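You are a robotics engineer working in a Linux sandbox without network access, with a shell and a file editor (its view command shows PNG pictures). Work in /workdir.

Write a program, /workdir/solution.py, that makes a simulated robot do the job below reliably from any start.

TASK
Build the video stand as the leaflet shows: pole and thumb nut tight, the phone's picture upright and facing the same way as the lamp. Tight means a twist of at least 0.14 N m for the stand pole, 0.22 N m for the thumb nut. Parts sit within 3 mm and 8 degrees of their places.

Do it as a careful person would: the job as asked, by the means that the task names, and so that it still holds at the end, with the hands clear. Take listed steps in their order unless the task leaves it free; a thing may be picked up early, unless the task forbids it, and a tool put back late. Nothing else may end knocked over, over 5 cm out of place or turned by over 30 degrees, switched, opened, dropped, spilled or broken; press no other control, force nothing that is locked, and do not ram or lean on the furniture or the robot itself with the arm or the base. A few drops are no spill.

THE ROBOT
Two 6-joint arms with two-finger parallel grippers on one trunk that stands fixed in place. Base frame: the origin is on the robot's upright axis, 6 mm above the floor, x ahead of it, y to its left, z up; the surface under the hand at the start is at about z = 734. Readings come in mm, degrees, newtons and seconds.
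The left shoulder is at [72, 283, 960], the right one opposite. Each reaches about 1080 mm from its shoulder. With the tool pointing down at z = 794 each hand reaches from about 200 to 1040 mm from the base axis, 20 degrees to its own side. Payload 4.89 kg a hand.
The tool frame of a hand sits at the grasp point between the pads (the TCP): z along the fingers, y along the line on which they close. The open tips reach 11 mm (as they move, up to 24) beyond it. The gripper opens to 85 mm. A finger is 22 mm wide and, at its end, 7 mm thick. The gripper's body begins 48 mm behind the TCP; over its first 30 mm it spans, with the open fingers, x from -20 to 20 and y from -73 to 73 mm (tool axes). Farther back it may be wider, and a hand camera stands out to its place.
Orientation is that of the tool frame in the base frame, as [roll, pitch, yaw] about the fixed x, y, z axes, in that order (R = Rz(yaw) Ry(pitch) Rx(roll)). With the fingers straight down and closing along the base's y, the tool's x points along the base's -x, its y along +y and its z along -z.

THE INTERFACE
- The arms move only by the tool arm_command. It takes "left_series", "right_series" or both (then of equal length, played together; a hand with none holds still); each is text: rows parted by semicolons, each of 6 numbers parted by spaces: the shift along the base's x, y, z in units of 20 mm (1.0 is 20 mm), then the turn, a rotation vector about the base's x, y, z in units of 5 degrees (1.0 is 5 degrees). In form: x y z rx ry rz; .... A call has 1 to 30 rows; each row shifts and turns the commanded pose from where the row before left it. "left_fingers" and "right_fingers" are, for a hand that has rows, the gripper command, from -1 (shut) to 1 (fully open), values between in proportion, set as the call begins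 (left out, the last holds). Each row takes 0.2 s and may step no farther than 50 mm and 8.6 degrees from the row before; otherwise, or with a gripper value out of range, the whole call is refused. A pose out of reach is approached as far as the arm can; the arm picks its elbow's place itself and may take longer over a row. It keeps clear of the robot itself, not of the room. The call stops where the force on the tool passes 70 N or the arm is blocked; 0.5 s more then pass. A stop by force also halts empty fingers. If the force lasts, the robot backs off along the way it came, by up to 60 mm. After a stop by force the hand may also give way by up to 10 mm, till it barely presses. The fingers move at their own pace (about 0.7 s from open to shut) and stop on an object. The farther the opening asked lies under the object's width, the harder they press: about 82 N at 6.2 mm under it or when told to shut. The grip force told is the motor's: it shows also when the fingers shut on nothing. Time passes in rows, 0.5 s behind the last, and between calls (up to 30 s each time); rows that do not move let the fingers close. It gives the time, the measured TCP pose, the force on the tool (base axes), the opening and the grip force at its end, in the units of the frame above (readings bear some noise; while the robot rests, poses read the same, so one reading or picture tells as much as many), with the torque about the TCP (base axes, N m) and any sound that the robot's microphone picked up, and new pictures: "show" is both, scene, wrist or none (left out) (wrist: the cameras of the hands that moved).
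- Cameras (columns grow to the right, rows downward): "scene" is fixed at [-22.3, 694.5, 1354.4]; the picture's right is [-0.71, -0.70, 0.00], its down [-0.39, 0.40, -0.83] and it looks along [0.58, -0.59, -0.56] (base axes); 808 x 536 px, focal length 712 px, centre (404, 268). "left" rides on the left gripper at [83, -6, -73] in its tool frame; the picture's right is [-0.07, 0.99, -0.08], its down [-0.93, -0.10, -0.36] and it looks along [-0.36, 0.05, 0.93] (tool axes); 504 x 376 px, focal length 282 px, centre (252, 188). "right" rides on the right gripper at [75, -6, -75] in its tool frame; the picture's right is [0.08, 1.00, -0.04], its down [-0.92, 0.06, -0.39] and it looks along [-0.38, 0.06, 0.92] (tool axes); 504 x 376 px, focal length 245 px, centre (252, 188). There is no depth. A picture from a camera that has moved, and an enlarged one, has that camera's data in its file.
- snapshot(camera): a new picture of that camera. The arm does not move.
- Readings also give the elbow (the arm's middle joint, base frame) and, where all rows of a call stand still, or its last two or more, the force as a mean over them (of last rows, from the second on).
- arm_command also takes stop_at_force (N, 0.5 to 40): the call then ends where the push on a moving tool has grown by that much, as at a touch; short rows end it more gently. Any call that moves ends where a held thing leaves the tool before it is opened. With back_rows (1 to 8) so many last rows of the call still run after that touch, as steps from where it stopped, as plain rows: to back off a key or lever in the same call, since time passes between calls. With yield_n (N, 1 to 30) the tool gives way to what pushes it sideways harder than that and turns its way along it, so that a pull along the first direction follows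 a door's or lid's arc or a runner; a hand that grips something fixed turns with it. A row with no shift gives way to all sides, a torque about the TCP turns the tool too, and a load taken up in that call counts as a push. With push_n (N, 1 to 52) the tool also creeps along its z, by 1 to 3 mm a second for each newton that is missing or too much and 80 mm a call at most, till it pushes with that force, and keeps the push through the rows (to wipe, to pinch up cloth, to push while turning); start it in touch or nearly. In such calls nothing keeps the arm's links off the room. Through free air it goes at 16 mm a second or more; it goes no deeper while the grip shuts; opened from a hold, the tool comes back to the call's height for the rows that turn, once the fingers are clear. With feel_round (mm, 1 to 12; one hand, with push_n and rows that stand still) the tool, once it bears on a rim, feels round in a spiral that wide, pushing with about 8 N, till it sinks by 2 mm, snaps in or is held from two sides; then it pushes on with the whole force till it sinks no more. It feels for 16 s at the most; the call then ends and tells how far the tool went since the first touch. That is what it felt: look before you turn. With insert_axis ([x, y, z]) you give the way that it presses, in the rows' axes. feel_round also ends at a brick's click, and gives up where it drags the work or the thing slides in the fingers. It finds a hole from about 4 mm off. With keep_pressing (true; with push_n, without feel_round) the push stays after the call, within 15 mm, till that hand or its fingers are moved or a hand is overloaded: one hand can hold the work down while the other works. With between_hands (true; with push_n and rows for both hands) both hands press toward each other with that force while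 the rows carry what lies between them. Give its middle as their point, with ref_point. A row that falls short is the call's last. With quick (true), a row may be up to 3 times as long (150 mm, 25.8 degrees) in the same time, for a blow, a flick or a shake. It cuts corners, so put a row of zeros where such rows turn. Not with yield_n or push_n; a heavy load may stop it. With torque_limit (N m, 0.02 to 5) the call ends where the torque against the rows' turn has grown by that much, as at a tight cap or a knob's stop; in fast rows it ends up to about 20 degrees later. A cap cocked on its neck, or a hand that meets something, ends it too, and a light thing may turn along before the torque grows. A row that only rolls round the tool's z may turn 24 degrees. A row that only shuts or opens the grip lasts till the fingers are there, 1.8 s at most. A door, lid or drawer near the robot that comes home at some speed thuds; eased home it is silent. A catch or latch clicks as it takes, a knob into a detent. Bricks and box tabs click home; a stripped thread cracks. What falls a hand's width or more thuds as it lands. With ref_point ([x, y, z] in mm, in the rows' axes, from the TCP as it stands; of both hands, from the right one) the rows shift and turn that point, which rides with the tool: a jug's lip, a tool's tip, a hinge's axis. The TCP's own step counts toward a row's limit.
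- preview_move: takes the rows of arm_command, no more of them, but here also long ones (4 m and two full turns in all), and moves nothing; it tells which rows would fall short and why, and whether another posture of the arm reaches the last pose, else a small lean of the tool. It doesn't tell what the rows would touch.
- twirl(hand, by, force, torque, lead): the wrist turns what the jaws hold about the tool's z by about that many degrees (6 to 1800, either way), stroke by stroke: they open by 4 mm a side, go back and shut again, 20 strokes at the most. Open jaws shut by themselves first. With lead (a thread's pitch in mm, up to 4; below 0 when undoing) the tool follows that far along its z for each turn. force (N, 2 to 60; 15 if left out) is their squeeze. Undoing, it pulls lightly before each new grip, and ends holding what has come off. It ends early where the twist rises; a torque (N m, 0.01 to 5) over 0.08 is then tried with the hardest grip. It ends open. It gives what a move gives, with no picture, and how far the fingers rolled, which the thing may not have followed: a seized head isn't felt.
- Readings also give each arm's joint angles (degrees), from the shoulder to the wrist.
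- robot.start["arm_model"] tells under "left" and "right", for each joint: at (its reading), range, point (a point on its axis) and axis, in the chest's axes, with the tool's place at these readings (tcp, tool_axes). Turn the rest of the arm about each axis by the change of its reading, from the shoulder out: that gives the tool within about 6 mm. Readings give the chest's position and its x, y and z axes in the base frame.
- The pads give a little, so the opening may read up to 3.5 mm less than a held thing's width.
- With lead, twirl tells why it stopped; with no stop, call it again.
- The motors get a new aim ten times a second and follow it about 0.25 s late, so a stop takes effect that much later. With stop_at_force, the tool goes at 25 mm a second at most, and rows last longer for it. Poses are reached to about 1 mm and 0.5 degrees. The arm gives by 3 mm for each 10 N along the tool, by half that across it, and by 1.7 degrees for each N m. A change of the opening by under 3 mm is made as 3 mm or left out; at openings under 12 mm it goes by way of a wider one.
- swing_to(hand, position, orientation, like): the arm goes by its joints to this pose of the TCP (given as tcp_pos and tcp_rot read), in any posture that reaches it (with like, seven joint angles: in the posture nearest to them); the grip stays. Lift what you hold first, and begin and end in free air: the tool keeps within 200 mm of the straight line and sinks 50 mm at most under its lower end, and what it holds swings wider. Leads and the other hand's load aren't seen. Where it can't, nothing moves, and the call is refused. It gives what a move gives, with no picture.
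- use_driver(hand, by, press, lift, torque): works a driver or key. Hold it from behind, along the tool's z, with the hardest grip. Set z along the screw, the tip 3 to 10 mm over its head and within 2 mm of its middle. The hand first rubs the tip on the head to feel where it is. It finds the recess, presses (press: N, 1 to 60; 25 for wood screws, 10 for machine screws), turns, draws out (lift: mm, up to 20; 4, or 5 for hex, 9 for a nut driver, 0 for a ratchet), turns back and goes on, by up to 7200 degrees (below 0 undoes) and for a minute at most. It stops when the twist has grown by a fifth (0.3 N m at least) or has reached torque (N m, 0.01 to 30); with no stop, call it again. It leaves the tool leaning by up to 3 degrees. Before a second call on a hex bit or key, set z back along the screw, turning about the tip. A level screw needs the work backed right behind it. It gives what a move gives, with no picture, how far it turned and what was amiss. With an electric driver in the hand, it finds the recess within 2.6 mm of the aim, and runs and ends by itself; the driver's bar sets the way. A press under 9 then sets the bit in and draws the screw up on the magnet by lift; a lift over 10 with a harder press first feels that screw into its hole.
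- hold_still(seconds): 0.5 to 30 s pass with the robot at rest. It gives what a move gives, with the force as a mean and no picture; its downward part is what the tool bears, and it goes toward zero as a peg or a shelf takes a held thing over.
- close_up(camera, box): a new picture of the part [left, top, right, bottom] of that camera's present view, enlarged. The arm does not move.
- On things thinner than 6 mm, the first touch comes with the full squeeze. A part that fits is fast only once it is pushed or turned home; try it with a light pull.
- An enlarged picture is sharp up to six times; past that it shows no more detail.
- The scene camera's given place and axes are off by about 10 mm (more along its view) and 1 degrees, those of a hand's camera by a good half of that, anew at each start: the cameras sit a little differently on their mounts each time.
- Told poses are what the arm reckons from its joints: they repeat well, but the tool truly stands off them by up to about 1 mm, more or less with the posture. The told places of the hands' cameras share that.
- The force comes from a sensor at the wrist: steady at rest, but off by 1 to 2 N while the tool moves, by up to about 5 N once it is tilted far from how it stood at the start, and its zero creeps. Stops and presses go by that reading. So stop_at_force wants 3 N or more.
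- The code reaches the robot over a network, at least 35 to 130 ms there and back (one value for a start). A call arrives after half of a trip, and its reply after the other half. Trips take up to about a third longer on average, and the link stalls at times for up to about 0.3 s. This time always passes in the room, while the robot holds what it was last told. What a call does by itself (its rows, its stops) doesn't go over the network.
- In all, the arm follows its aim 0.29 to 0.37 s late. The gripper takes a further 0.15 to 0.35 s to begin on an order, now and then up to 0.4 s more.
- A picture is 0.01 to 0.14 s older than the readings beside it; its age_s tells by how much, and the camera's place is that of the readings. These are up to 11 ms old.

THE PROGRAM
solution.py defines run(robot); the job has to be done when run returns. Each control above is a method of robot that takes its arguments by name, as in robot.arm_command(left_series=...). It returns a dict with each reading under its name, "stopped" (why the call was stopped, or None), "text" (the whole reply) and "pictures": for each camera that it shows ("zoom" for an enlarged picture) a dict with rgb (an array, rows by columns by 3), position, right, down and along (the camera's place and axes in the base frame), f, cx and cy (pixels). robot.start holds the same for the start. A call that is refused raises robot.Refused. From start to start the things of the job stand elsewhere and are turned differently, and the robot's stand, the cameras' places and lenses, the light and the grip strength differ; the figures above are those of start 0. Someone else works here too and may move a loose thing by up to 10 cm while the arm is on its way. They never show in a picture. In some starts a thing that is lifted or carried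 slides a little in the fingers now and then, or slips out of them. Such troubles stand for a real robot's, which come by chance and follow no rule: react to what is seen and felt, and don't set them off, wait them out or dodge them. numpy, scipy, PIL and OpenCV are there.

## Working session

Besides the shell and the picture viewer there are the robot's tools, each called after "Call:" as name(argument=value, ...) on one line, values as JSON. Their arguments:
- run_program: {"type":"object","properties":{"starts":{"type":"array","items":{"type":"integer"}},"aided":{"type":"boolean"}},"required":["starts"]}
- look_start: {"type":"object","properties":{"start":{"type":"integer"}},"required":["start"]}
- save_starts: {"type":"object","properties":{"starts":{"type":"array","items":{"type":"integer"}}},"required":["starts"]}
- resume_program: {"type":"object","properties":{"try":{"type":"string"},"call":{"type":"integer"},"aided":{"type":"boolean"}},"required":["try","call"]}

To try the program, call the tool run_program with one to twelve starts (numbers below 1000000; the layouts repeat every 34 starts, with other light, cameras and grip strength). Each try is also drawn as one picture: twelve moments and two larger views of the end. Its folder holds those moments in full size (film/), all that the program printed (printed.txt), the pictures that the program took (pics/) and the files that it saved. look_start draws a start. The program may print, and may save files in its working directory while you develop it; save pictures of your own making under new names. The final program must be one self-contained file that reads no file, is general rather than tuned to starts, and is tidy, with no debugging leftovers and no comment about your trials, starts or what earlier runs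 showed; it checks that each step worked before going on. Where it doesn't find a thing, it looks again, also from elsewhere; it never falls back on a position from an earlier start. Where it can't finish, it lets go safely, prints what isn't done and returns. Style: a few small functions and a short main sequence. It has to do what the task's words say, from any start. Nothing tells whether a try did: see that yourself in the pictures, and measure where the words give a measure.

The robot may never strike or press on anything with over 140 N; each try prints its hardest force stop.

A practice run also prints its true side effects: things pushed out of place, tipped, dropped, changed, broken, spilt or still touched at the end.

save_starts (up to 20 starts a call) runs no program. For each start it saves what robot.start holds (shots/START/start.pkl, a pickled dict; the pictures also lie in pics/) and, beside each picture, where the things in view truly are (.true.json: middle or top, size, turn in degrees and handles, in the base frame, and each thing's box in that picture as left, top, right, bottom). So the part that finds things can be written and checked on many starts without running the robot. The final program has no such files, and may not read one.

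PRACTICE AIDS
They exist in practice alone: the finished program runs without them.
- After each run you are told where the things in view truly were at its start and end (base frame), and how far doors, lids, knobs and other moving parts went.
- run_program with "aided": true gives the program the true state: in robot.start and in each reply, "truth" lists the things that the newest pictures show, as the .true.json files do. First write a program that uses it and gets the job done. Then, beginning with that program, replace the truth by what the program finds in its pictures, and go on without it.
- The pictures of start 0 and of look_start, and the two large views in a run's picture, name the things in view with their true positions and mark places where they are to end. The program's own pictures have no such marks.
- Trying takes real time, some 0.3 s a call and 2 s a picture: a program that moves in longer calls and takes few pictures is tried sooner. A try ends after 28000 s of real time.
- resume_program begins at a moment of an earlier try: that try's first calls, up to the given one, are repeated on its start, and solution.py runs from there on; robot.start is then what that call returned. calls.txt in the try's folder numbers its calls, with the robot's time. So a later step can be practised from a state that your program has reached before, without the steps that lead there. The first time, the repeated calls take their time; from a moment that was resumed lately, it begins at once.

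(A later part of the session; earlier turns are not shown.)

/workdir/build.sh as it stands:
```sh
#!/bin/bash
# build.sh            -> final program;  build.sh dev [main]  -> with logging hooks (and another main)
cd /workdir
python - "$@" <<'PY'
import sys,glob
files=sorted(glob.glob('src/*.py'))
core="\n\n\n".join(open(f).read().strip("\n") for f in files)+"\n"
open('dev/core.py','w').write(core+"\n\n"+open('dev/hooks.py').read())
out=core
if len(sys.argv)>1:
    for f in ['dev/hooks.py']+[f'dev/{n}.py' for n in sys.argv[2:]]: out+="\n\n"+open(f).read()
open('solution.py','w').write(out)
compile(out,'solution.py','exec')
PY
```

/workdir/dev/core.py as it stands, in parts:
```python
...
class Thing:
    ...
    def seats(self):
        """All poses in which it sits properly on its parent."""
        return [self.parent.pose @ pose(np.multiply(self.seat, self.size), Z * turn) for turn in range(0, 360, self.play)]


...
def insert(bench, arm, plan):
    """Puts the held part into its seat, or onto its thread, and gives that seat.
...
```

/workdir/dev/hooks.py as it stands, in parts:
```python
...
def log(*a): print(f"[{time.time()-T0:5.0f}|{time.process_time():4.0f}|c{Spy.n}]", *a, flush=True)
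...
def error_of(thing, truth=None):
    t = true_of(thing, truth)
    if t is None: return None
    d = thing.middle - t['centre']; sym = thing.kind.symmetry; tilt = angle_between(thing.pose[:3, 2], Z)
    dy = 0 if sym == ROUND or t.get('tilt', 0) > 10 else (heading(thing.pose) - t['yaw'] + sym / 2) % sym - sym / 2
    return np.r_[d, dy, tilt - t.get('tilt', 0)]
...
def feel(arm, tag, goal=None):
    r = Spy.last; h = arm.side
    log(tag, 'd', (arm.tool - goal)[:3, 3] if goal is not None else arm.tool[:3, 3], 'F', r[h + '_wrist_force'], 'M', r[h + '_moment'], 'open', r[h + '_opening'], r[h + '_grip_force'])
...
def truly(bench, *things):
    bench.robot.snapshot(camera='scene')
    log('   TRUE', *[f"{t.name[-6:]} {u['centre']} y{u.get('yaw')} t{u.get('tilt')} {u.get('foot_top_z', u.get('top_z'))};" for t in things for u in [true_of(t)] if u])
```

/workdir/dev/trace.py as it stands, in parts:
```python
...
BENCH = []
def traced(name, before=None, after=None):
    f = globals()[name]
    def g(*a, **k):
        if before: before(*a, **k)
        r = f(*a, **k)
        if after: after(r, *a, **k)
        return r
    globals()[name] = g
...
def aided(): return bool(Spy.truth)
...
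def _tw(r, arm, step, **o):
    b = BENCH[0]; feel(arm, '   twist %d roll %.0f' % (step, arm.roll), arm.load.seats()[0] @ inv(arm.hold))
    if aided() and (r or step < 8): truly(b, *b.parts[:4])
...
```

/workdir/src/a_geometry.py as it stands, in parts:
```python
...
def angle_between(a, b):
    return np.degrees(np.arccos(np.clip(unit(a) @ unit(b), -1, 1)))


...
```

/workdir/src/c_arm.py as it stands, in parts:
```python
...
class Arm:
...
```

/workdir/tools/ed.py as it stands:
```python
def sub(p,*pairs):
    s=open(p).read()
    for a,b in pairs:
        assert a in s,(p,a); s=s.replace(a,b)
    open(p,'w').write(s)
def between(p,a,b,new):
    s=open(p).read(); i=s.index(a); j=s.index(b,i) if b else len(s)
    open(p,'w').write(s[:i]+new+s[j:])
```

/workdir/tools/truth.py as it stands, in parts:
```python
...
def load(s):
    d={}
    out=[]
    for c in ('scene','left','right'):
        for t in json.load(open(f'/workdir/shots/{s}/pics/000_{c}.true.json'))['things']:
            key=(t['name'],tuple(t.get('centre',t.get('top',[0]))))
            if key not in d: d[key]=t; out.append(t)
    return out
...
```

```bash
cd /workdir && cat src/e_bench.py src/f_search.py
```

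```text
# ---------------------------------------------------------------- moving about and looking

TABLE_ABOUT = 734
PARKS = (330, 340, 1180), (330, 390, 1340), (640, 400, 1220)
DETOURS = (0, 0), (0, 50), (60, 0), (0, 110), (130, 0), (0, 190), (70, 140), (0, 280), (180, 180)     # back and up
CAMERA_SLANT = 25       # between a camera's axis and its tool's


def vantages(arm, target, bearings, slants, distances):
    """Tool poses from which the camera looks at the target along a bearing, slanted from the plumb line."""
    camera = arm.mount @ arm.mount_error
    for distance, slant, bearing, side in product(distances, slants, bearings, (1, -1)):
        tool = pose(turn=Z * (bearing + 90 - 90 * side)) @ pose(turn=Y * (180 + CAMERA_SLANT - side * slant))
        yield pose(target - put(tool @ camera, distance * Z)) @ tool


class Space:
    """The free room among the table, some things and, if given, the other arm."""

    def __init__(self, bench, things, other=None):
        self.bench = bench
        bodies = [(thing.shape, thing.frame) for thing in things] + ([(other.hand, other.tool)] if other else [])
        points = np.vstack([put(frame, shape.cloud) for shape, frame in bodies])
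        self.points = points[bench.height(points) > 1]
        self.tree = KDTree(self.points)
        self.balls = other.links(other.joints) if other else np.zeros((1, 3))

    def beside(self, shape, frame):
        """The least gap between a body and anything that stands on the table."""
        near = self.points[self.tree.query_ball_point(put(frame, shape.middle), shape.radius + 30)]
        return min(shape.gap(put(inv(frame), near)).min(initial=99), shape.gap(put(inv(frame), self.balls)).min() - LINK_RADIUS)

    def under(self, shape, frame):
        return self.bench.height(put(frame, shape.corners)).min()

    def round_hand(self, arm, tool):
        return min(gap(shape, tool @ frame) for shape, frame in arm.bodies for gap in (self.beside, self.under))

    def round_links(self, arm, joints):
        """The least gap round the arm's links, which also keep to the robot's front and the board's surroundings."""
        balls = arm.links(joints)
        gaps = [self.tree.query(balls, distance_upper_bound=200)[0], self.bench.height(balls),
                norm(balls[:, None] - self.balls, axis=2).min(1) - LINK_RADIUS,
                np.maximum(norm(balls[:, :2], axis=1) - 110, balls[:, 2] - arm.chest[2, 3] - 60)]
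        if self.bench.board.pose is not None:
            local = put(inv(self.bench.board.pose), balls)
            gaps += [BOARD_HALF[0] + 380 - np.abs(local[:, 0]), BOARD_HALF[1] + 350 - local[:, 1]]
        return np.min(gaps) - LINK_RADIUS


class Bench:
    """The robot and what it knows of the things before it."""

    def __init__(self, robot):
        self.robot = robot
        self.arms = [Arm(robot, "left"), Arm(robot, "right")]
        self.board, self.leaflet, self.parts = Thing("work board", BOARD), Thing("leaflet", LEAFLET), kit()

    def other(self, arm):
        return self.arms[arm is self.arms[0]]

    def things(self, *but):
        """The things whose places are known."""
        return [thing for thing in (self.board, self.leaflet, *self.parts) if thing.pose is not None and thing not in but]

    def stand(self, first):
        """All that is built so far, beginning with this part of it."""
        return [first] + [part for part in self.parts if part.fitted and part is not first]

    def height(self, points):
        """How high each point is over the board or the table."""
        if self.board.pose is None:
            return points[..., 2] - TABLE_ABOUT - BOARD_TOP
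        local = put(inv(self.board.frame), points)
        return (local[..., 2] - BOARD_TOP * (np.abs(local[..., :2]) < BOARD_HALF - 0.5).all(-1)) * self.board.size

    def ground(self, points):
        """The places on the board or the table right under the points."""
        return points - self.height(points)[..., None] * Z

    def route(self, arm, goal, other=None):
        """Poses that take the hand to the goal, round whatever is in the way, or None."""
        end = arm.solve(goal)
        if end is None:
            return None
        space = Space(self, self.things(arm.load), other)
        ends = [(tool, space.round_hand(arm, tool)) for tool in (arm.aim, goal)]
        if ends[1][1] < 2 or space.round_links(arm, end) < 15:
            return None

        def free(stations):
            return all(space.round_hand(arm, tool) >= min(25, *(
                room - 2 + max(0, norm((tool - at)[:3, 3]) - 80) / 5 for at, room in ends))
                for a, b in pairwise(stations) for tool in line(a, b, 25))

        def ways_out(tool, joints):
            outs = [pose(Z * up) @ tool @ pose(-Z * back) for back, up in DETOURS]
            return [(rank, out, arm.solve(out, joints) if rank else joints) for rank, out in enumerate(outs) if free([tool, out])]
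        for (_, rise, first), (_, sink, last) in sorted(product(ways_out(arm.aim, arm.joints), ways_out(goal, end)),
                                                        key=lambda pair: pair[0][0] + pair[1][0]):
            if first is not None and last is not None:
                swing = np.linspace(first, last, int(np.abs(last - first).max() / 3) + 2)
                stations = [rise, *(arm.forward(joints)[0] for joints in swing[1:-1]), sink]
                if all(space.round_links(arm, joints) > 15 for joints in swing[:0:-3]) and free(stations):
                    return line(arm.aim, rise) + in_rows(stations) + line(sink, goal)
        return None

    def travel(self, arm, goals, opening=None):
        """Takes the hand to the first of the goals that it can get to; an idle arm makes way for it."""
        other = self.other(arm)
        for goal in goals:
            route = self.route(arm, goal, other)
            if not route and not other.busy and self.route(arm, goal):
                route = first_of(self.park(other, [place]) and self.route(arm, goal, other) for place in PARKS)
            if route:
                arm.follow(route, opening)
                self.settle()
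                if arm.near(goal):
                    return True
                arm.barred.append(goal)
        return False

    def go(self, arm, goal, opening=None):
        if not self.travel(arm, [goal], opening):
            arm.barred.append(goal)
            raise Setback(f"the {arm.side} hand found no way to its goal")

    def park(self, arm, places=PARKS):
        route = first_of(self.route(arm, pose(np.multiply(place, (1, arm.sign, 1)), Y * 180), self.other(arm)) for place in places)
        if route and not arm.near(route[-1]):
            arm.follow(route + route[-1:])
        return bool(route)

    def settle(self):
        reply = self.robot.hold_still(seconds=0.5)
        for arm in self.arms:
            arm.read(reply)

    def picture(self, arm, centre, half):
        corners = np.r_[centre - half, centre + half].clip(0, np.tile(PICTURE, 2))
        return self.robot.close_up(camera=arm.side, box=corners.tolist())["pictures"]["zoom"]

    def wide_view(self, arm, distance):
        """All that the camera sees, in four enlarged tiles."""
        tiles = [[self.picture(arm, PICTURE * (x, y) / 4, PICTURE / 4) for y in (1, 3)] for x in (1, 3)]
        image = joined(*(joined(upper["rgb"], lower["rgb"]).swapaxes(0, 1) for upper, lower in tiles)).swapaxes(0, 1)
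        if arm.white is None:
            arm.white = colour_cast(image)
        return View(arm, tiles[0][0], image, distance, [(each.hand, each.tool) for each in self.arms])

    def close_view(self, arm, target, span):
        """An enlarged picture of so many mm round the target."""
        local = put(inv(arm.tool @ arm.mount @ arm.mount_error), target)
        half = np.clip(span / local[2] * arm.focal / PICTURE[1], 1 / 6, 1) * PICTURE / 2
        picture = self.picture(arm, np.clip(local[:2] / local[2] * arm.focal + PICTURE / 2, half, PICTURE - half), half)
        return View(arm, picture, picture["rgb"], local[2], [(each.hand, each.tool) for each in self.arms])


# ---------------------------------------------------------------- finding things

LIKELY = 0.25       # the least likeness at which a thing counts as seen
WORK_AREA = (-480, -220), (480, 290)
ROUNDS = (8, 6, 4, 3, 2, 1.5)


def find_board(bench):
    """A first pose of the board, from the beige that both cameras see from high up."""
    xs, ys = np.mgrid[100:1000:3, -600:600:3]
    plane = np.dstack([xs, ys, np.full(xs.shape, TABLE_ABOUT + BOARD_TOP)])
    views = []
    for arm in bench.arms:
        bench.travel(arm, vantages(arm, np.array([580, 180 * arm.sign, TABLE_ABOUT]), (0,), (5, 15), (560, 500, 450)))
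        views.append(bench.wide_view(arm, 500))
    beige = sum(view.sample(BEIGE, view.project(plane)).astype(int) for view in views) > 0
    labels = ndimage.label(ndimage.binary_opening(beige, iterations=3))[0]
    sizes = np.bincount(labels[labels > 0])
    centre, sides, yaw = cv2.minAreaRect(plane[sizes[labels] > sizes.max() / 5][:, :2].astype(np.float32))
    yaw = (yaw + 90 * (sides[0] < sides[1])) % 180 - 180
    bench.board.pose, bench.board.size = pose((*centre, TABLE_ABOUT), Z * yaw), max(sides) / 2 / BOARD_HALF[0]
    return views


def sweep(bench, bearings):
    """Wide views of each half of the board and the table round it."""
    views = []
    for arm in bench.arms:
        bench.park(bench.other(arm))
        target, distance = put(bench.board.pose, np.array([-200 * arm.sign, 15, 0])), 1.5 * arm.focal
        for bearing in np.multiply(bearings, -arm.sign) + heading(bench.board.pose) + 90:
            if bench.travel(arm, vantages(arm, target, (bearing,), (27, 18, 9), (distance, distance + 50))):
                views.append(bench.wide_view(arm, distance))
    return views


def calibrate(bench, views):
    """Finds the board, the size of the set and how the cameras truly sit on the hands."""
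    outline = replace(bench.board, kind=BOARD_OUTLINE)
    fit([[outline]], views, [], (30, 24, 18, 12, 8), calibrate=True)
    bench.board = replace(outline, kind=BOARD)
    fit([[bench.board]], views, [], (8, 6, 6, 4, 4, 3, 2, 1.5), calibrate=True)
    for part in bench.parts:
        part.size = bench.board.size


def grid_over(bench, low, high):
    """Points over a stretch of the table, given by two corners in the board's frame."""
    points = np.moveaxis(np.mgrid[low[0]:high[0]:3, low[1]:high[1]:3, 0:1], 0, -1)
    return bench.ground(put(bench.board.pose, points)) + np.arange(3, 72, 3)[:, None] * Z


def settled(bench, guess, views):
    """The guess fitted to the pictures, in its tilt unless another is clearly better, with its likeness."""
    free, others = replace(guess), bench.things()
    return best_first([(fit([[guess]], views, others, ROUNDS, level=[guess])[0], guess),
                       (fit([[free]], views, others, ROUNDS[:3] + ROUNDS)[0] - 0.04, free)])[0]


def match(bench, thing, blob, views):
    """The thing as it fits best in the blob, with its likeness."""
    middle = blob.mean(0)
    views = [view for view in views if view.shows(middle[None], [])[0]]
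    views = sorted(views, key=lambda view: norm(view.eye - middle) / view.focal)[:5]
    places = thinned(np.unique(bench.ground(blob).round(), axis=0), 500)
    ranked = best_first(guess for tilt in thing.kind.rests for guess in guesses(thing, tilt, views, places))
    fitted = [settled(bench, guess, views) for score, guess in ranked[:4] if score > 0]

    def afloat(guess):
        return ramp(abs(bench.height(put(guess.frame, guess.shape.corners)).min()), 4, 10)
    return best_first([(score * (1 - 0.3 * afloat(guess)), guess) for score, guess in fitted] + [(0, thing)])[0]


def search(bench, wanted, views, grid):
    """Gives a pose to each missing one of the wanted things that the views show, from the largest to the smallest."""
    wanted = [thing for thing in wanted if thing.pose is None]
    chosen = {colour: coloured(colour, views, grid) for colour in {thing.shape.colours[0] for thing in wanted}}
    for thing in sorted(wanted, key=lambda thing: -thing.shape.radius):
        colour, length = thing.shape.colours[0], np.ptp(thing.shape.hulls[0].points, axis=0).max()
        large = [blob for blob in blobs(colour, views, grid, chosen[colour], bench.things())
                 if norm(np.ptp(blob, axis=0)) > 0.45 * length]
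        score, best = best_first([match(bench, thing, blob, views) for blob in large[:5]] + [(0, thing)])[0]
        if score > LIKELY:
            thing.pose = best.pose


def survey(bench):
    """Finds the board, the leaflet and the parts, looking again from elsewhere while any is missing."""
    views = find_board(bench) + sweep(bench, (0, 90, 180, -90))
    calibrate(bench, views)
    for bearings in (), (45, -45), (135, -135):
        views += sweep(bench, bearings) if bearings else []
        search(bench, [bench.leaflet], views, grid_over(bench, (-100, 170), (300, 380)))
        search(bench, bench.parts, views, grid_over(bench, *WORK_AREA))
        if all(thing.pose is not None for thing in (bench.leaflet, *bench.parts)):
            break
    fit([[thing] for thing in bench.things(bench.leaflet)], views, bench.things(), (3, 2, 1.5), True, level=bench.parts)


def go_and_see(bench, arm, points, eyes, slants, distance):
    """Takes the hand's camera to where it sees most of the points, from another side than those eyes do."""
    middle, other = points.mean(0), bench.other(arm)
    bodies = [(thing.shape, thing.frame) for thing in bench.things()
              if thing.shape.gap(put(inv(thing.frame), points)).max() > 1] + [(other.hand, other.tool)]

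    def good(tool):
        eye = (tool @ arm.mount)[:3, 3]
        return (all(45 < angle_between(eye - middle, taken - middle) < 140 for taken in eyes)
                and in_sight(points, eye, bodies).mean() > 0.55)
    bearings = np.multiply((-45, -15, -75, 15, -105, 45, -135, 90, 135, 180), arm.sign)
    return bench.travel(arm, filter(good, vantages(arm, middle, bearings, slants, (distance, distance + 90))), OPEN)


def close_views(bench, thing):
    """Two enlarged views of the thing from different sides, by the nearer hand if it can."""
    views, points, radius = [], put(thing.frame, thinned(thing.shape.cloud, 60)), thing.shape.radius
    for arm in sorted(bench.arms, key=lambda arm: -arm.sign * thing.middle[1]):
        while len(views) < 2 and not arm.busy and go_and_see(
                bench, arm, points, [view.eye for view in views], (50, 30), 170 + radius):
            views.append(bench.close_view(arm, thing.middle, 2 * radius + 40))
    return views


def flipped(thing, turn):
    return replace(thing, pose=turned(thing.pose, thing.pose[:3, :3] @ turn, thing.middle))


def phone_marks(bench, phone, views):
    """The share of spots on the phone's faces that bear out its pose.

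    Its picture has a warm sky over dark hills, and its green back has two lenses in an upper corner.
    """
    votes = []
    for view, x, y, z in product(views, (-52, -36, 36, 52), (-4.3, 4.3), (13.6, 50.4)):
        point, front, top = put(phone.frame, np.array([[x, y, z]])), y < 0, z > 32
        facing = unit(view.eye - point[0]) @ phone.pose[:3, 1] * np.sign(y) > 0.2
        if facing and view.shows(point, bench.things(bench.parts[-1]))[0]:
            column, row = view.project(point)[0].round().astype(int)
            red, green, _ = view.blurred(0.8)[row, column] + 20.0
            votes.append((view.colours[GREEN, row, column] < 0.5) == (front or (top and x < 0)))
            votes += [(red > 1.12 * green) == top] * front
    return sum(votes) / (len(votes) + 1)


def sight(bench, thing):
    """Measures the thing's pose from near by and gives the views; where it isn't there, its place is forgotten."""
    views = close_views(bench, thing)
    score, best = best_first(settled(bench, flipped(thing, turn), views) for turn in (0 * Z, *thing.kind.twins))[0]
    if thing.kind is PHONE:
        best = max((flipped(best, axis * 180) for axis in (0 * Z, Z, X, Y)), key=lambda way: phone_marks(bench, way, views))
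    thing.pose = best.pose if score > LIKELY else None
    return views


def locate(bench, thing):
    """Sights the thing; where it is no longer in its place, searches for it from ever new sides."""
    for attempt in range(4):
        if thing.pose is None:
            search(bench, [thing], sweep(bench, np.array([0, 100, -100]) + 30 * attempt), grid_over(bench, *WORK_AREA))
        if thing.pose is not None:
            views = sight(bench, thing)
            if thing.pose is not None:
                return views
    raise Setback(f"the {thing.name} is nowhere to be seen")


def locate_stand(bench):
    """Measures where the stand is by now, and how its bar is turned."""
    foot, _, bar, *_ = bench.parts
    before = foot.pose
    locate(bench, foot)
    shift, foot.pose = pose((foot.pose - before)[:3, 3]), before
    for part in bench.stand(foot):
        part.pose = shift @ part.pose
    if bar.fitted:
        views, axle = close_views(bench, bar), bar.pose[:3, 3]
        spin = max(range(-60, 61, 2), key=lambda spin: sum(
            view.agreement(replace(bar, pose=turned(bar.pose, Z * spin, axle)), axle[None], axle) for view in views))
        for part in bench.stand(bar):
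            part.pose = turned(part.pose, Z * spin, axle)
        fit([bench.stand(bar)], views, bench.things(), ROUNDS, level=[bar])
```

```bash
cd /workdir && cat src/g_plan.py src/h_handle.py src/i_main.py
```

```text
# ---------------------------------------------------------------- choosing a grip

APPROACH = 35       # the straight last stretch to a grip, and the first one away from it
MEETING = 500, 0, 1060      # where one hand passes a part to the other


@dataclass
class Plan:
    arm: Arm
    hold: np.ndarray        # the part's pose in the tool frame
    target: np.ndarray      # the pose that the part is to get
    width: float
    squeeze: float
    cost: float

    @property
    def opening(self):
        return wide_enough(self.width)


def wide_enough(width):
    return min(round(width) + 10, OPEN)


def lean(tool):
    return angle_between(tool[:3, 2], -Z)


def holds(part, target, most_lean):
    """The ways to hold the part both as it lies and at the target, as (cost, grip, hold); the plainest first."""
    found = []
    for rank, grip in enumerate(part.kind.grips):
        for yaw, flip, pitch, depth in product(grip.yaws, (-90, 90), range(0, 360, 15), grip.depths):
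            tool = (pose(np.multiply(grip.point, part.size), X * grip.roll) @ pose(turn=Z * (yaw + flip))
                    @ pose(turn=Y * pitch) @ pose(Z * (depth * part.size - tip_reach(grip.width * part.size))))
            taking, leaving = lean(part.pose @ tool), lean(target @ tool)
            if taking < 70 and leaving < most_lean:
                cost = (taking / 30) ** 2 + (leaving / 30) ** 2 + leaving / 30 + 0.5 * rank + 0.7 * grip.depths.index(depth)
                found.append((cost + 4 * abs((part.pose @ tool)[2, 1]), grip, inv(tool)))
    return sorted(found, key=lambda item: item[0])


def strain(space, arm, hand, tool, lift):
    """The cost of working at this pose: it grows as the room shrinks and the arm twists, and is infinite where it can't."""
    stations = [tool, tool @ pose(-Z * APPROACH / 2), tool @ pose(-Z * APPROACH), pose(Z * lift) @ tool]
    room = space.beside(hand, tool) if space.under(hand, tool) > 0.8 else 0
    joints = arm.solve(tool) if room > 1 else None
    if joints is None or space.round_links(arm, joints) < 18:
        return np.inf
    room = min(room, *(space.beside(hand, station) for station in stations[1:]))
    if room < 1 or any(arm.solve(station, joints) is None for station in stations[2:]):
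        return np.inf
    return 12 / min(room, 12) - 1 + (joints[6] / 150) ** 4 + ((joints[5] - 90) / 60) ** 4 + ramp(-arm.sign * tool[1, 3], -100, 300)


def plans(bench, part, targets, most_lean, start=None):
    """The ways for one hand to take the part from the start to one of the targets, all tilted alike; the best first."""
    space, found, known = Space(bench, bench.things(part)), [], {}
    part = part if start is None else replace(part, pose=start)

    def cost_at(arm, width, tool):
        key = arm.side, width, tuple((tool * (30, 30, 30, 1)).round().ravel())
        if key not in known:
            known[key] = strain(space, arm, hand_shape(round(width), wide_enough(width)), tool, part.kind.depth + 15)
        return known[key]
    for plain, grip, hold in holds(part, targets[0], most_lean):
        while found and found[0].cost <= plain:
            yield found.pop(0)
        width = grip.width * part.size
        if hand_shape(round(width) + 4).gap(put(hold, part.shape.cloud * part.size)).min() < 0:
            continue
        for arm, target in product(bench.arms, targets):
            cost = plain + cost_at(arm, width, part.pose @ inv(hold))
            if cost < np.inf:
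                cost += cost_at(arm, width, target @ inv(hold))
            if cost < np.inf:
                found.append(Plan(arm, hold, target, width, grip.squeeze, cost + norm(turn_between(part.pose, target)) / 900))
        found.sort(key=lambda plan: plan.cost)
    yield from found


def direct_plan(bench, part, seats, start=None):
    """The best way to take the part straight to a seat, or None; what has a thread is held along its axis."""
    return next(plans(bench, part, seats, 3 if part.kind.torque else 50, start), None)


def free_places(bench, part, attitude):
    """Poses for the part, tilted as given, at a few roomy places on the board."""
    places = put(bench.board.frame, np.mgrid[-280:281:20, -100:101:20, BOARD_TOP:BOARD_TOP + 1].reshape(3, -1).T)
    room = KDTree(Space(bench, bench.things()).points[:, :2]).query(places[:, :2])[0] - part.shape.radius
    worth = room.clip(max=50) - norm(places[:, :2] - (540, part.middle[1] / 2), axis=1) / 12
    chosen = []
    for place in places[np.argsort(-worth)]:
        if len(chosen) < 3 and all(norm(place - other) > 80 for other in chosen):
            chosen.append(place)
    corners = put(attitude, part.shape.corners * part.size)
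    underside = np.r_[corners[:, :2].mean(0), corners[:, 2].min()]
    return [pose(place, Z * turn) @ pose(-underside) @ attitude for place in chosen for turn in range(0, 360, 45)]


def staging_plan(bench, part, seats, attitude):
    """A way to set the part down, tilted as given, where it can then be taken straight to a seat, or None."""
    ways = islice(plans(bench, part, free_places(bench, part, attitude), 70), 60)
    firsts = {id(plan.target): plan for plan in reversed(list(ways))}
    return next((plan for plan in sorted(firsts.values(), key=lambda plan: plan.cost)[:6]
                 if direct_plan(bench, part, seats, plan.target)), None)


def share_part(first, second):
    """Whether two hands can hold the part together, and either can come or go meanwhile."""
    a, b = (hand_shape(round(plan.width), plan.opening) for plan in (first, second))
    between = first.hold @ inv(second.hold)
    return first.arm is not second.arm and between[2, 2] < 0.3 and all(
        a.gap(put(pose(Z * leaving) @ between @ pose(-Z * coming), b.cloud)).min() > 4
        for leaving, coming in [(0, 0), (APPROACH, 0), (0, APPROACH)])


def relay_plans(bench, part, seats):
    """A way for one hand to hold the part out, and one for the other to take it from there to a seat, or None."""
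    takings = islice(plans(bench, part, [part.pose], 50), 40)
    leavings = [plan for seat in seats[:2] for plan in islice(plans(bench, part, [seat], 3 if part.kind.torque else 20, seat), 20)]
    space = Space(bench, bench.things(part))
    for first, second in sorted(product(takings, leavings), key=lambda pair: pair[0].cost + pair[1].cost):
        if share_part(first, second):
            a, b = first.hold[2, :3], second.hold[2, :3]
            even = Rotation.align_vectors([Y * first.arm.sign, -Z], [b - a, a + b + 1e-3])[0].as_rotvec(degrees=True)
            for roll in 0, -25, 25:
                meeting = pose(MEETING, Y * roll) @ pose(turn=even) @ pose(-part.shape.middle)
                if all(strain(space, plan.arm, hand_shape(plan.opening), meeting @ inv(plan.hold), 0) < 6 for plan in (first, second)):
                    return replace(first, target=meeting), second
    return None


def roomiest(bench, bar):
    """The bar's seats that leave the most room over the loose parts, with its front towards the robot if it may be."""
    loose = [KDTree(put(thing.frame, thing.shape.cloud)[:, :2]) for thing in bench.things(bench.board, bar) if not thing.fitted]
    outline = np.r_[bar.shape.cloud, CRADLE.shape.cloud + (*BAR_SOCKETS[2], 0)][::9] * bar.size

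    def crowding(seat):
        gaps = np.array([tree.query(put(seat, outline)[:, :2])[0].min() for tree in loose])
        return (ramp(gaps, 60, 0) ** 2).sum() + norm(turn_between(seat, bench.board.pose)) / 300
    return sorted(bar.seats(), key=crowding)[:2]
# ---------------------------------------------------------------- handling the parts

HOVER = 14          # how far over its seat's rim a part is measured
TOUCH = 4           # the force at which a lowered part counts as resting
LEAD = 1.2          # how far the threads sink in one turn
STROKE = -90, 150   # the wrist's angles between which it screws


def let_go(arm, distance=APPROACH):
    arm.load = None
    arm.fingers(wide_enough(arm.opening))
    arm.move(arm.aim @ pose(-Z * distance), step=10)


def grasp(bench, part, plan):
    arm, tool = plan.arm, part.pose @ inv(plan.hold)
    bench.go(arm, tool @ pose(-Z * APPROACH), plan.opening)
    seen, view = replace(part), bench.close_view(arm, part.middle, 2 * part.shape.radius + 30)
    score, = fit([[seen]], [view], bench.things(), (3, 2, 1.5), level=[seen])
    if score < 0.7 * LIKELY or norm(view.project(seen.middle) - view.project(part.middle)) * view.grain > 4:
        raise Setback(f"the {part.name} is no longer where it was")
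    arm.reach(tool @ pose(-Z * (APPROACH - 6)))
    arm.move(arm.aim @ pose(Z * (APPROACH - 6)), stop_at_force=8)
    if not arm.near(tool):
        arm.move(tool @ pose(-Z * APPROACH))
        raise Setback(f"the fingers met something beside the {part.name}")
    arm.fingers(plan.width - plan.squeeze)
    if not max(plan.width - 4.5, 1) < arm.opening < plan.width + 2:
        let_go(arm)
        raise Setback(f"the fingers missed the {part.name}")
    arm.take(part, plan.hold)


def pick_up(bench, part, plan):
    bench.park(bench.other(plan.arm))
    grasp(bench, part, plan)
    way_out = part.pose[:3, 2] if part.pose[2, 2] > 0.98 else Z
    plan.arm.move(pose(way_out * max(25, part.kind.depth + 8)) @ plan.arm.aim, step=8)


def hover(bench, arm, target, depth, eyes=()):
    """Brings the held part over the target, and the other hand's camera to a side from which those eyes don't look."""
    part = arm.load
    bench.go(arm, pose(Z * (depth + HOVER)) @ target @ inv(arm.hold))
    low = part.shape.cloud[(part.shape.cloud[:, 2] < 11) & (np.abs(part.shape.cloud[:, 0]) < 40)]
    go_and_see(bench, bench.other(arm), put(part.frame, thinned(low, 60)), [arm.eye, *eyes], (68, 55), 270)


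def measure(bench, arm, *groups):
    """Measures how the part sits in the hand, and the groups of things under it, with both hands' cameras."""
    part, seen = arm.load, replace(arm.load)
    views = [bench.close_view(each, part.pose[:3, 3] - 6 * Z, 1.2 * part.shape.radius + 65) for each in bench.arms]
    scores = fit([[seen], *groups], views, bench.things(), ROUNDS[1:] + (1, 1), level=bench.parts)
    if min(scores) < 0.7 * LIKELY:
        raise Setback(f"the {part.name} and its place don't look as they should")
    part.pose, arm.hold = seen.pose, inv(arm.tool) @ seen.pose


def lower(arm, target, depth):
    """Lowers the held part straight onto the target; gives how far above that it came to rest."""
    arm.reach(pose(Z * (depth + 4)) @ target @ inv(arm.hold))
    arm.move(pose(-Z * (depth + 7)) @ arm.aim, step=1.5, stop_at_force=TOUCH)
    return (arm.load.pose - target)[2, 3]


def set_down(bench, arm, target):
    hover(bench, arm, target, 10)
    with suppress(Setback):
        measure(bench, arm)
    lower(arm, target, 10)
    let_go(arm)


def hand_over(bench, part, first, second):
    pick_up(bench, part, first)
    bench.go(first.arm, first.target @ inv(first.hold))
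    bench.go(second.arm, part.pose @ inv(second.hold) @ pose(-Z * 2 * APPROACH), second.opening)
    measure(bench, first.arm)
    grasp(bench, part, second)
    let_go(first.arm, 2 * APPROACH)


def twist(arm, **options):
    """Turns the held part clockwise about its axis for one stroke; tells whether the twist rose and stopped it."""
    start, axle = arm.aim, arm.load.pose[:3, 3]
    angles = np.arange(8, max(STROKE[1] - arm.roll, 10), 8)[:30]
    return arm.follow([pose(-Z * LEAD * angle / 360) @ turned(start, -Z * angle, axle) for angle in angles],
                      torque_limit=0.1, **options)


def tighten(arm, torque):
    """Turns on bit by bit, pressing so that the foot stays put; tells whether the twist has reached the torque."""
    slack, felt = arm.moment[2], 0
    for _ in range(25):
        arm.follow([arm.aim @ pose(turn=Z * 2)] * 2, push_n=22)
        felt = arm.moment[2] - slack
        if felt > torque:
            break
    arm.ease()
    return felt > torque


def take_new_grip(arm, plan, seat):
    part, arm.load = arm.load, None
    arm.fingers(plan.opening)
    arm.follow([arm.aim @ pose(turn=Z * angle) for angle in np.linspace(0, STROKE[0] - arm.roll, 13)])
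    part.pose = pose((*seat[:2, 3], max((arm.aim @ arm.hold)[2, 3], seat[2, 3])), Z * heading(arm.aim @ plan.hold))
    arm.reach(part.pose @ inv(plan.hold))
    arm.fingers(0)
    arm.take(part, plan.hold)


def screw_tight(bench, arm, plan, seat):
    """Starts the held part on its thread, runs it down, tightens it and lets go."""
    part = arm.load
    bench.park(bench.other(arm))
    twist(arm, push_n=6)
    arm.ease()
    for _ in range(14):
        take_new_grip(arm, plan, seat)
        if twist(arm):
            take_new_grip(arm, plan, seat)
            if tighten(arm, part.kind.torque):
                part.pose, part.fitted = part.seats()[0], True
                break
    let_go(arm)


def insert(bench, arm, plan):
    """Puts the held part into its seat, or onto its thread, and gives that seat.

    Where the part lands on the rim, it is measured again and tried a little to the sides.
    """
    part, depth = arm.load, arm.load.kind.depth * arm.load.size
    on_parent = inv(part.parent.pose) @ plan.target
    for nudge in 0 * X, 0 * X, 1.3 * X, -1.3 * X, 1.3 * Y, -1.3 * Y:
        hover(bench, arm, part.parent.pose @ on_parent, depth)
        measure(bench, arm, bench.stand(part.parent))
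        seat = part.parent.pose @ on_parent @ pose(nudge)
        short = lower(arm, seat, depth)
        if short < (depth - 1 if part.kind.torque else 2.5):
            return seat
        arm.move(pose(Z * (depth + HOVER - short)) @ arm.aim, step=8)
    raise Setback(f"the {part.name} did not go in")


def sits(bench, part, views=None):
    """Whether the views, or else those of the hands as they stand, show the part in a seat; if so, it is fitted."""
    views = views or [bench.close_view(arm, part.middle, 2 * part.shape.radius + 40) for arm in bench.arms]
    score, _ = fit([[part], bench.stand(part.parent)], views, bench.things(), ROUNDS[2:] + (1,), level=[part.parent])
    seat = min(part.seats(), key=lambda seat: norm(turn_between(seat, part.pose)))
    if score > 0.7 * LIKELY and alike(part.pose, seat, 2.5, 30) and angle_between(part.pose[:3, 2], Z) < 6:
        part.pose, part.fitted = seat, True
    return part.fitted
# ---------------------------------------------------------------- the job

def rearrange(bench, part, seats):
    """Lays the part down so that it can be taken better; if it can't be taken at all, moves its nearest neighbour."""
    attitudes = pose(turn=X * 90) if part.pose[2, 2] < -0.8 else np.eye(4), part.pose
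    plan = first_of(staging_plan(bench, part, seats, attitude) for attitude in attitudes)
    loose = [thing for thing in bench.parts if not thing.fitted and thing.pose is not None]
    for thing in sorted(loose, key=lambda thing: thing.shape.gap(put(inv(thing.frame), part.middle[None]))[0] + (thing is not part) * 99)[:3]:
        if thing is not part:
            locate(bench, thing)
        plan = plan or next(plans(bench, thing, free_places(bench, thing, thing.pose), 70), None)
        if plan:
            pick_up(bench, thing, plan)
            return set_down(bench, plan.arm, plan.target)
    raise Setback(f"no grip on the {part.name} is within reach")


def fetch(bench, part):
    """Gets the part into a hand so that it can be fitted, and gives that plan; or only lays it better and gives None."""
    seats = roomiest(bench, part) if part.kind is BAR else part.seats()
    if plan := direct_plan(bench, part, seats):
        pick_up(bench, part, plan)
        return plan
    if (part.kind.symmetry > 90 or part.pose[2, 2] < -0.5) and (relay := relay_plans(bench, part, seats)):
        hand_over(bench, part, *relay)
        return relay[1]
    return rearrange(bench, part, seats)


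def put_aside(bench):
    """Lays down what the hands still hold, upright or as it lay."""
    for arm in filter(lambda arm: arm.busy, bench.arms):
        part, space = arm.load, Space(bench, bench.things(arm.load))
        targets = free_places(bench, part, np.eye(4)) + free_places(bench, part, arm.source)
        set_down(bench, arm, min(targets, key=lambda target: lean(target @ inv(arm.hold)) / 10 + strain(
            space, arm, arm.hand, target @ inv(arm.hold), 25)))


def fit_part(bench, part):
    """One try at fitting the part, from wherever it is."""
    put_aside(bench)
    views = locate(bench, part)
    seat = part.seats()[0]
    over_seat = norm((part.pose - seat)[:3, 3] * (1, 1, 0.4)) < 4 and part.pose[2, 2] > 0.98
    if over_seat and part.kind.torque and (plan := direct_plan(bench, part, part.seats())):
        grasp(bench, part, plan)
    elif over_seat and sits(bench, part, views):
        return
    elif plan := fetch(bench, part):
        seat = insert(bench, plan.arm, plan)
    else:
        return
    if part.kind.torque:
        screw_tight(bench, plan.arm, plan, seat)
        locate_stand(bench)
    else:
        let_go(plan.arm)
        sits(bench, part)
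    if not part.fitted:
        raise Setback(f"the {part.name} is not fast in its place")


def install(bench, part):
    for arm in bench.arms:
        arm.barred.clear()
    for _ in range(8):
        try:
            fit_part(bench, part)
        except Setback as setback:
            print(f"Trying again: {setback}.")
            with suppress(Setback):
                put_aside(bench)
                locate_stand(bench)
        if part.fitted:
            return print(f"The {part.name} is fitted.")
    raise Setback(f"the {part.name} could not be fitted")


def run(robot):
    bench = Bench(robot)
    try:
        survey(bench)
        locate_stand(bench)
        for part in bench.parts[1:]:
            install(bench, part)
        print("The video stand is built.")
    except (Setback, robot.Refused) as trouble:
        print(f"Stopped: {trouble}. Not fitted:", ", ".join(part.name for part in bench.parts if not part.fitted))
        with suppress(Setback):
            put_aside(bench)
    for arm in 2 * bench.arms:
        bench.park(arm)
```

```bash
cd /workdir && cat dev/hooks.py dev/trace.py dev/main_x.py dev/fake.py dev/par.sh tools/ed.py
```

```text
# ================================================================ dev hooks
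import time, pickle, os, sys, json
np.set_printoptions(precision=1, suppress=True, linewidth=220)
T0 = time.time()
def log(*a): print(f"[{time.time()-T0:5.0f}|{time.process_time():4.0f}|c{Spy.n}]", *a, flush=True)
class Spy:
    n = 0; truth = {}; last = None
    def __init__(s, robot):
        s._r = robot; s.Refused = robot.Refused; s.start = dict(robot.start); s.note(robot.start)
    def note(s, r):
        ts = r.get('truth') or []
        for name in {t['name'] for t in ts}:
            new = [t for t in ts if t['name'] == name]
            if name == 'riser' and len(new) == 1:
                old = Spy.truth.get(name, [])
                old = sorted(old, key=lambda t: -norm(np.subtract(t['centre'], new[0]['centre'])))[:1]
                new += [t for t in old if norm(np.subtract(t['centre'], new[0]['centre'])) > 15]
            Spy.truth[name] = new
    def __getattr__(s, name):
        def call(**kw):
            r = getattr(s._r, name)(**kw); Spy.n += 1; s.note(r); Spy.last = r
            if name not in ('close_up', 'snapshot'):
                extra = [l for l in r['text'].split('\n') if l and not l.startswith(('t:', 'left_', 'right_', 'chest', 'left joints allow', 'right joints allow', 'truth'))]
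                extra = [l.replace('the force on the tool changed by as much as was asked', 'touch').replace("; the commanded pose now lies on the row's line, as far along as the tool got", '') for l in extra]
                if extra and not (len(extra) == 1 and extra[0].endswith('touch')): log('   <', name, [k for k in kw if 'series' not in k], ' | '.join(extra)[:400])
            return r
        return call
def pack(views):
    return [dict(side=v.arm.side, told=v.told, focal=v.focal, centre=v.centre, grain=v.grain, white=v.arm.white, mount_error=v.arm.mount_error,
                 png=cv2.imencode('.png', v.image)[1], hands=[(OPENING.get(id(s), 85), f) for s, f in v.hands]) for v in views]
OPENING = {}
_hand_shape = hand_shape
def hand_shape(*o):
    s = _hand_shape(*o); OPENING[id(s)] = o[0]; return s
def slim(start):
    st = dict(start); st['pictures'] = {k: dict(v, rgb=None) for k, v in start['pictures'].items()}; return st
def overlay(view, things, others=(), zoom=1, colour=(0, 255, 255)):
    im = cv2.resize(view.image[..., ::-1], None, fx=zoom, fy=zoom, interpolation=cv2.INTER_CUBIC)
    for t in things:
        if t.pose is None or not view.covers(t): continue
        pts = put(t.frame, t.shape.seen_edges(put(inv(t.frame), view.eye), 900)[0])
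        pts = pts[view.shows(pts, [o for o in others if o.name != t.name])]
        for u in ((view.project(pts) + .5) * zoom - .5).round().astype(int): im[u[1], u[0]] = colour
    return im
def true_of(thing, truth=None):
    name = 'riser' if 'riser' in thing.name else {'leaflet': 'video stand leaflet', 'work board': 'beige work board'}.get(thing.name, thing.name)
    ts = (truth or Spy.truth).get(name)
    return min(ts, key=lambda t: norm(t['centre'] - thing.middle)) if ts else None
def error_of(thing, truth=None):
    t = true_of(thing, truth)
    if t is None: return None
    d = thing.middle - t['centre']; sym = thing.kind.symmetry; tilt = angle_between(thing.pose[:3, 2], Z)
    dy = 0 if sym == ROUND or t.get('tilt', 0) > 10 else (heading(thing.pose) - t['yaw'] + sym / 2) % sym - sym / 2
    return np.r_[d, dy, tilt - t.get('tilt', 0)]
def save_state(bench, tag):
    d = dict(call=Spy.n, start=slim(bench.robot.start), things=[(t.pose, t.size, t.fitted) for t in (bench.board, bench.leaflet, *bench.parts)],
             arms=[dict({k: v for k, v in vars(a).items() if k not in ('robot', 'load')}, load=a.load and bench.parts.index(a.load)) for a in bench.arms])
    pickle.dump(d, open(f'state_{tag}.pkl', 'wb')); log('STATE', tag)
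def load_state(robot, path):
    d = pickle.load(open(path, 'rb')); robot.start = d['start']; bench = Bench(robot); Spy.n = d['call']
    for t, v in zip((bench.board, bench.leaflet, *bench.parts), d['things']): t.pose, t.size, t.fitted = v
    for a, v in zip(bench.arms, d['arms']): vars(a).update(v); a.load = None if v['load'] is None else bench.parts[v['load']]
    return bench
def report(bench, *things):
    bench.robot.snapshot(camera='scene')
    for t in things: log('   err', t.name, error_of(t), 'tilt %.1f' % angle_between(t.pose[:3, 2], Z), (true_of(t) or {}).get('foot_top_z'))
def feel(arm, tag, goal=None):
    r = Spy.last; h = arm.side
    log(tag, 'd', (arm.tool - goal)[:3, 3] if goal is not None else arm.tool[:3, 3], 'F', r[h + '_wrist_force'], 'M', r[h + '_moment'], 'open', r[h + '_opening'], r[h + '_grip_force'])
_fit = fit; SHOT = [0]
def fit(groups, views, others, reaches, *a, **k):
    before = [g[0].pose.copy() for g in groups]; r = _fit(groups, views, others, reaches, *a, **k); who = sys._getframe(1).f_code.co_name
    if who not in ('settled', 'calibrate', 'survey', '<module>') and views and os.environ.get('OFFLINE') is None:
        log('   fit', who, *[f"{g[0].name} {s:.2f} moved {(g[0].pose - b)[:3, 3]} {turn_between(b, g[0].pose)}" for g, s, b in zip(groups, r, before)])
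        things = [t for g in groups for t in g]
        cv2.imwrite(f'ov_{Spy.n:04d}_{who}.jpg', np.hstack([overlay(v, things, others, 1.5) for v in views]), [1, 92])
        pickle.dump(dict(views=pack(views), things=[(t.name, t.pose, t.size) for t in things], others=[(t.name, t.pose, t.size) for t in others]), open(f'fit_{Spy.n:04d}_{who}.pkl', 'wb'))
    return r
def truly(bench, *things):
    bench.robot.snapshot(camera='scene')
    log('   TRUE', *[f"{t.name[-6:]} {u['centre']} y{u.get('yaw')} t{u.get('tilt')} {u.get('foot_top_z', u.get('top_z'))};" for t in things for u in [true_of(t)] if u])
import traceback
BENCH = []
def traced(name, before=None, after=None):
    f = globals()[name]
    def g(*a, **k):
        if before: before(*a, **k)
        r = f(*a, **k)
        if after: after(r, *a, **k)
        return r
    globals()[name] = g
def short(part): return part.name.replace(' ', '_').replace("'", '')
def aided(): return bool(Spy.truth)
traced('survey', lambda b: BENCH.append(b), lambda r, b: (log('surveyed; missing', [p.name for p in b.parts if p.pose is None], 'k %.3f' % b.board.size), save_state(b, 'survey')))
traced('install', lambda b, p: (log('=====', p.name), save_state(b, short(p))))
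traced('grasp', lambda b, p, plan: (log('grasp', p.name, plan.arm.side, 'cost %.1f w %.1f lean %.0f/%.0f' % (plan.cost, plan.width, lean(p.pose @ inv(plan.hold)), lean(plan.target @ inv(plan.hold))), 'err', error_of(p) if aided() else '')),
       lambda r, b, p, plan: feel(plan.arm, '   held', p.pose @ inv(plan.hold)))
traced('lower', None, lambda r, arm, target, depth: feel(arm, '   lowered %.1f' % r, target @ inv(arm.hold)))
def _tw(r, arm, step, **o):
    b = BENCH[0]; feel(arm, '   twist %d roll %.0f' % (step, arm.roll), arm.load.seats()[0] @ inv(arm.hold))
    if aided() and (r or step < 8): truly(b, *b.parts[:4])
traced('twist', None, _tw)
traced('thread_catches', None, lambda r, b, arm: feel(arm, '   pull %s' % bool(r), arm.load.seats()[0] @ inv(arm.hold)))
def verdict(b):
    for c in ('scene', 'left', 'right'): b.robot.snapshot(camera=c)
    T = {p.name: true_of(p) if p.pose is not None else None for p in b.parts}; out = []; bad = []
    def frame(p):
        t = T[p.name]; sym = p.kind.symmetry; own = heading(p.pose)
        yaw = own if sym == ROUND else own + (t['yaw'] - own + sym / 2) % sym - sym / 2 if p.kind is not LAMP else t['yaw'] - 90 * round((t['yaw'] - own) / 90)
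        return pose(t['centre'], Z * yaw) @ pose(-p.shape.middle * p.size)
    for p in b.parts[1:]:
        if not T[p.name] or not T[p.parent.name]: bad.append(p.name + '?'); continue
        d = put(inv(frame(p.parent)), frame(p)[:3, 3]) - np.multiply(p.seat, p.size); tilt = T[p.name].get('tilt') or 0
        out.append('%s %.1f/%d' % (p.name[-5:], norm(d), tilt))
        if norm(d) > 2.6 or tilt > 6: bad.append(p.name)
    log('VERDICT', 'OK' if not bad else f'BAD {bad}', '|', ' '.join(out))
def guarded(body, robot):
    try: body(robot)
    except Exception: traceback.print_exc(file=sys.stdout)
    if BENCH and aided(): verdict(BENCH[0])
    pass
_print = print
_run = run
def run(robot): guarded(_run, Spy(robot))
def resume_with(robot, path):
    global Bench, survey
    robot = Spy(robot); b = load_state(robot, path); BENCH.append(b)
    _install = install; Bench = lambda r: b; survey = lambda b: None
    globals()['install'] = lambda b, p: None if p.fitted else _install(b, p)
    if b.parts[1].fitted:
        _ls = locate_stand
        def once(b): globals()['locate_stand'] = _ls
        globals()['locate_stand'] = once
    guarded(_run, robot)
def run(robot):
    now = robot.start
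    robot = Spy(robot); bench = load_state(robot, '/workdir/runs/018_start3/state_survey.pkl')
    for a in bench.arms:
        a.read(now); log(a.side, a.joints, a.tool[:3, 3], a.tool[:3, 2], a.tool[:3, 0], now[a.side + '_elbow']); log(a.forward(a.joints)[1].round().tolist())
    r = robot.snapshot(camera='scene'); cv2.imwrite('s.png', r['pictures']['scene']['rgb'][..., ::-1])
    arm = bench.arms[1]; ims = []
    for b in (135, 165):
        if bench.travel(arm, vantages(arm, np.array([100, 150, 930]), (b, b - 15), (70, 60, 50), (600, 500))):
            ims.append(bench.wide_view(arm, 600).image[..., ::-1])
    cv2.imwrite('w.png', np.hstack(ims))
"""Kinematic dry run: perfect vision, perfect arm."""
from off import *
import traceback
OUT=[]
def say(*a): OUT.append(' '.join(map(str,a)))
def follow(self,poses,opening=None,**o):
    if opening is not None: self.opening=max(opening,getattr(self,'stop',0))
    for p in poses:
        j=self.solve(p,self.joints)
        if j is None:
            j=self.solve(p)
            if j is None: FAULT[0]+=1; continue
        self.joints=j
    self.aim=self.tool=poses[-1]; ROWS[0]+=len(poses)+2.5
    if self.load: self.load.pose=self.tool@self.hold
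ROWS=[0]; FAULT=[0]
Arm.follow=follow; Bench.settle=lambda s:None
Bench.close_view=lambda s,arm,t,span:NS(eye=arm.eye,project=lambda p:np.zeros(2),grain=1,agreement=lambda t,*a:-abs(turn_between(t.pose,s.parts[2].pose)[2]))
core.fit=lambda groups,views,*a,**k:[.6*bool(views)]*len(groups); core.phone_marks=lambda *a:0
_g=core.grasp
def grasp(b,part,plan):
    say('%s%.1f %.0f/%.0f'%(plan.arm.side[0],plan.cost,lean(part.pose@inv(plan.hold)),lean(plan.target@inv(plan.hold)))+('' if part is CUR[0] else '('+part.name[-5:]+')'))
    plan.arm.stop=plan.width; _g(b,part,plan)
core.grasp=grasp
def lower(arm,target,depth): arm.move(target@inv(arm.hold)); return 0
core.lower=lower
def screw(b,arm,plan,seat): arm.load.fitted=True; b.park(b.other(arm)) or say('NOPARK'); core.let_go(arm)
core.screw_tight=screw
def wrap(name,tag):
    f=getattr(core,name)
    def g(*a,**k): say(tag); return f(*a,**k)
    setattr(core,name,g)
wrap('set_down','DOWN'); wrap('hand_over','RELAY')
_cv=core.close_views
def close_views(b,t):
    v=_cv(b,t)
    if len(v)<2: say('VIEWS%d'%len(v))
    return v
core.close_views=close_views
_m=core.measure
def measure(b,arm,*g):
    o=b.other(arm); p=put(inv(o.tool@o.mount),arm.load.pose[:3,3])
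    if p[2]>420 or norm(p[:2])>.6*p[2]: say('NOWATCH')
    return _m(b,arm,*g)
core.measure=measure
core.print=lambda *a:say('!!',*a) if not a[0].startswith('The') else None
core.sweep=lambda *a:[]; core.search=lambda *a:None
CUR=[None]
def one(b,part):
    CUR[0]=part; OUT.clear(); t0=time.time()
    try: core.install(b,part)
    except Setback as e: say('FAIL',e)
    except Exception: say('CRASH',traceback.format_exc())
    if not part.fitted:
        for a in b.arms: a.load=None
        part.pose=part.seats()[0]; part.fitted=True
    if time.time()-t0>8: say('%.0fs'%(time.time()-t0))
    return list(OUT)
def layout(s):
    f=f'/workdir/dev/rec/state{s}.pkl'
    if not os.path.exists(f):
        import subprocess; subprocess.run([sys.executable,'-c',f"from t5 import *;b=loaded({s})[0];save_state(b,'tmp{s}');os.rename('state_tmp{s}.pkl','{f}')"])
    return load_state(NS(),f)
def brief(part,o): return part.name[-6:]+' '+' '.join(o)[:420]+'; ' if len(o)>(3 if part.kind is POLE else 1) or float(o[0][1:].split()[0])>12 else ''
if __name__=='__main__':
    for s in sys.argv[1:]:
        b=layout(s); ROWS[0]=FAULT[0]=0; print(s,end=': ')
        for part in b.parts[1:]:
            if part.pose is not None: print(brief(part,one(b,part)),end='')
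        print('| faults',FAULT[0],flush=True)
#!/bin/bash
# par.sh script args... : splits the args over two processes
cd /workdir/dev; export OMP_NUM_THREADS=1 OPENBLAS_NUM_THREADS=1; s=$1; shift; a=(); b=(); i=0
for x in "$@"; do if (( i++ % 2 )); then b+=($x); else a+=($x); fi; done
python $s "${a[@]}" > /tmp/a.txt 2>&1 & python $s "${b[@]}" > /tmp/b.txt 2>&1; wait; cat /tmp/a.txt /tmp/b.txt
def sub(p,*pairs):
    s=open(p).read()
    for a,b in pairs:
        assert a in s,(p,a); s=s.replace(a,b)
    open(p,'w').write(s)
def between(p,a,b,new):
    s=open(p).read(); i=s.index(a); j=s.index(b,i) if b else len(s)
    open(p,'w').write(s[:i]+new+s[j:])
```

```bash
cd /workdir && python - <<'E'
import sys; sys.path.insert(0,'tools')
from ed import *
between('dev/trace.py','def _tw(','def verdict','''def _tw(r, arm, **o):
    if r: feel(arm, '   twist stopped roll %.0f' % arm.roll, arm.load.seats()[0] @ inv(arm.hold))
traced('twist', None, _tw)
def _ti(r, arm, torque):
    b = BENCH[0]; feel(arm, '   tighten %s' % r, arm.load.seats()[0] @ inv(arm.hold))
    if aided(): truly(b, *b.parts[:4])
traced('tighten', None, _ti)
traced('set_down', lambda b, arm, t: log('set_down', arm.load.name, t[:3, 3], 'tilt %.0f' % angle_between(t[:3, 2], Z)))
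traced('hand_over', lambda b, p, *a: log('hand_over', p.name))
traced('sweep', lambda b, bearings: log('sweep', bearings))
traced('sight', None, lambda r, b, t: log('   sight', t.name, len(r), 'views', 'LOST' if t.pose is None else error_of(t) if aided() else t.middle))
_ease = Arm.ease
def ease(arm): feel(arm, '   before ease'); _ease(arm)
Arm.ease = ease
''')
sub('dev/hooks.py',("'right joints allow', 'truth'))]","'right joints allow', 'truth')) and 'stops so far' not in l]"))
E
./build.sh dev trace
```

```text
(no output)
```

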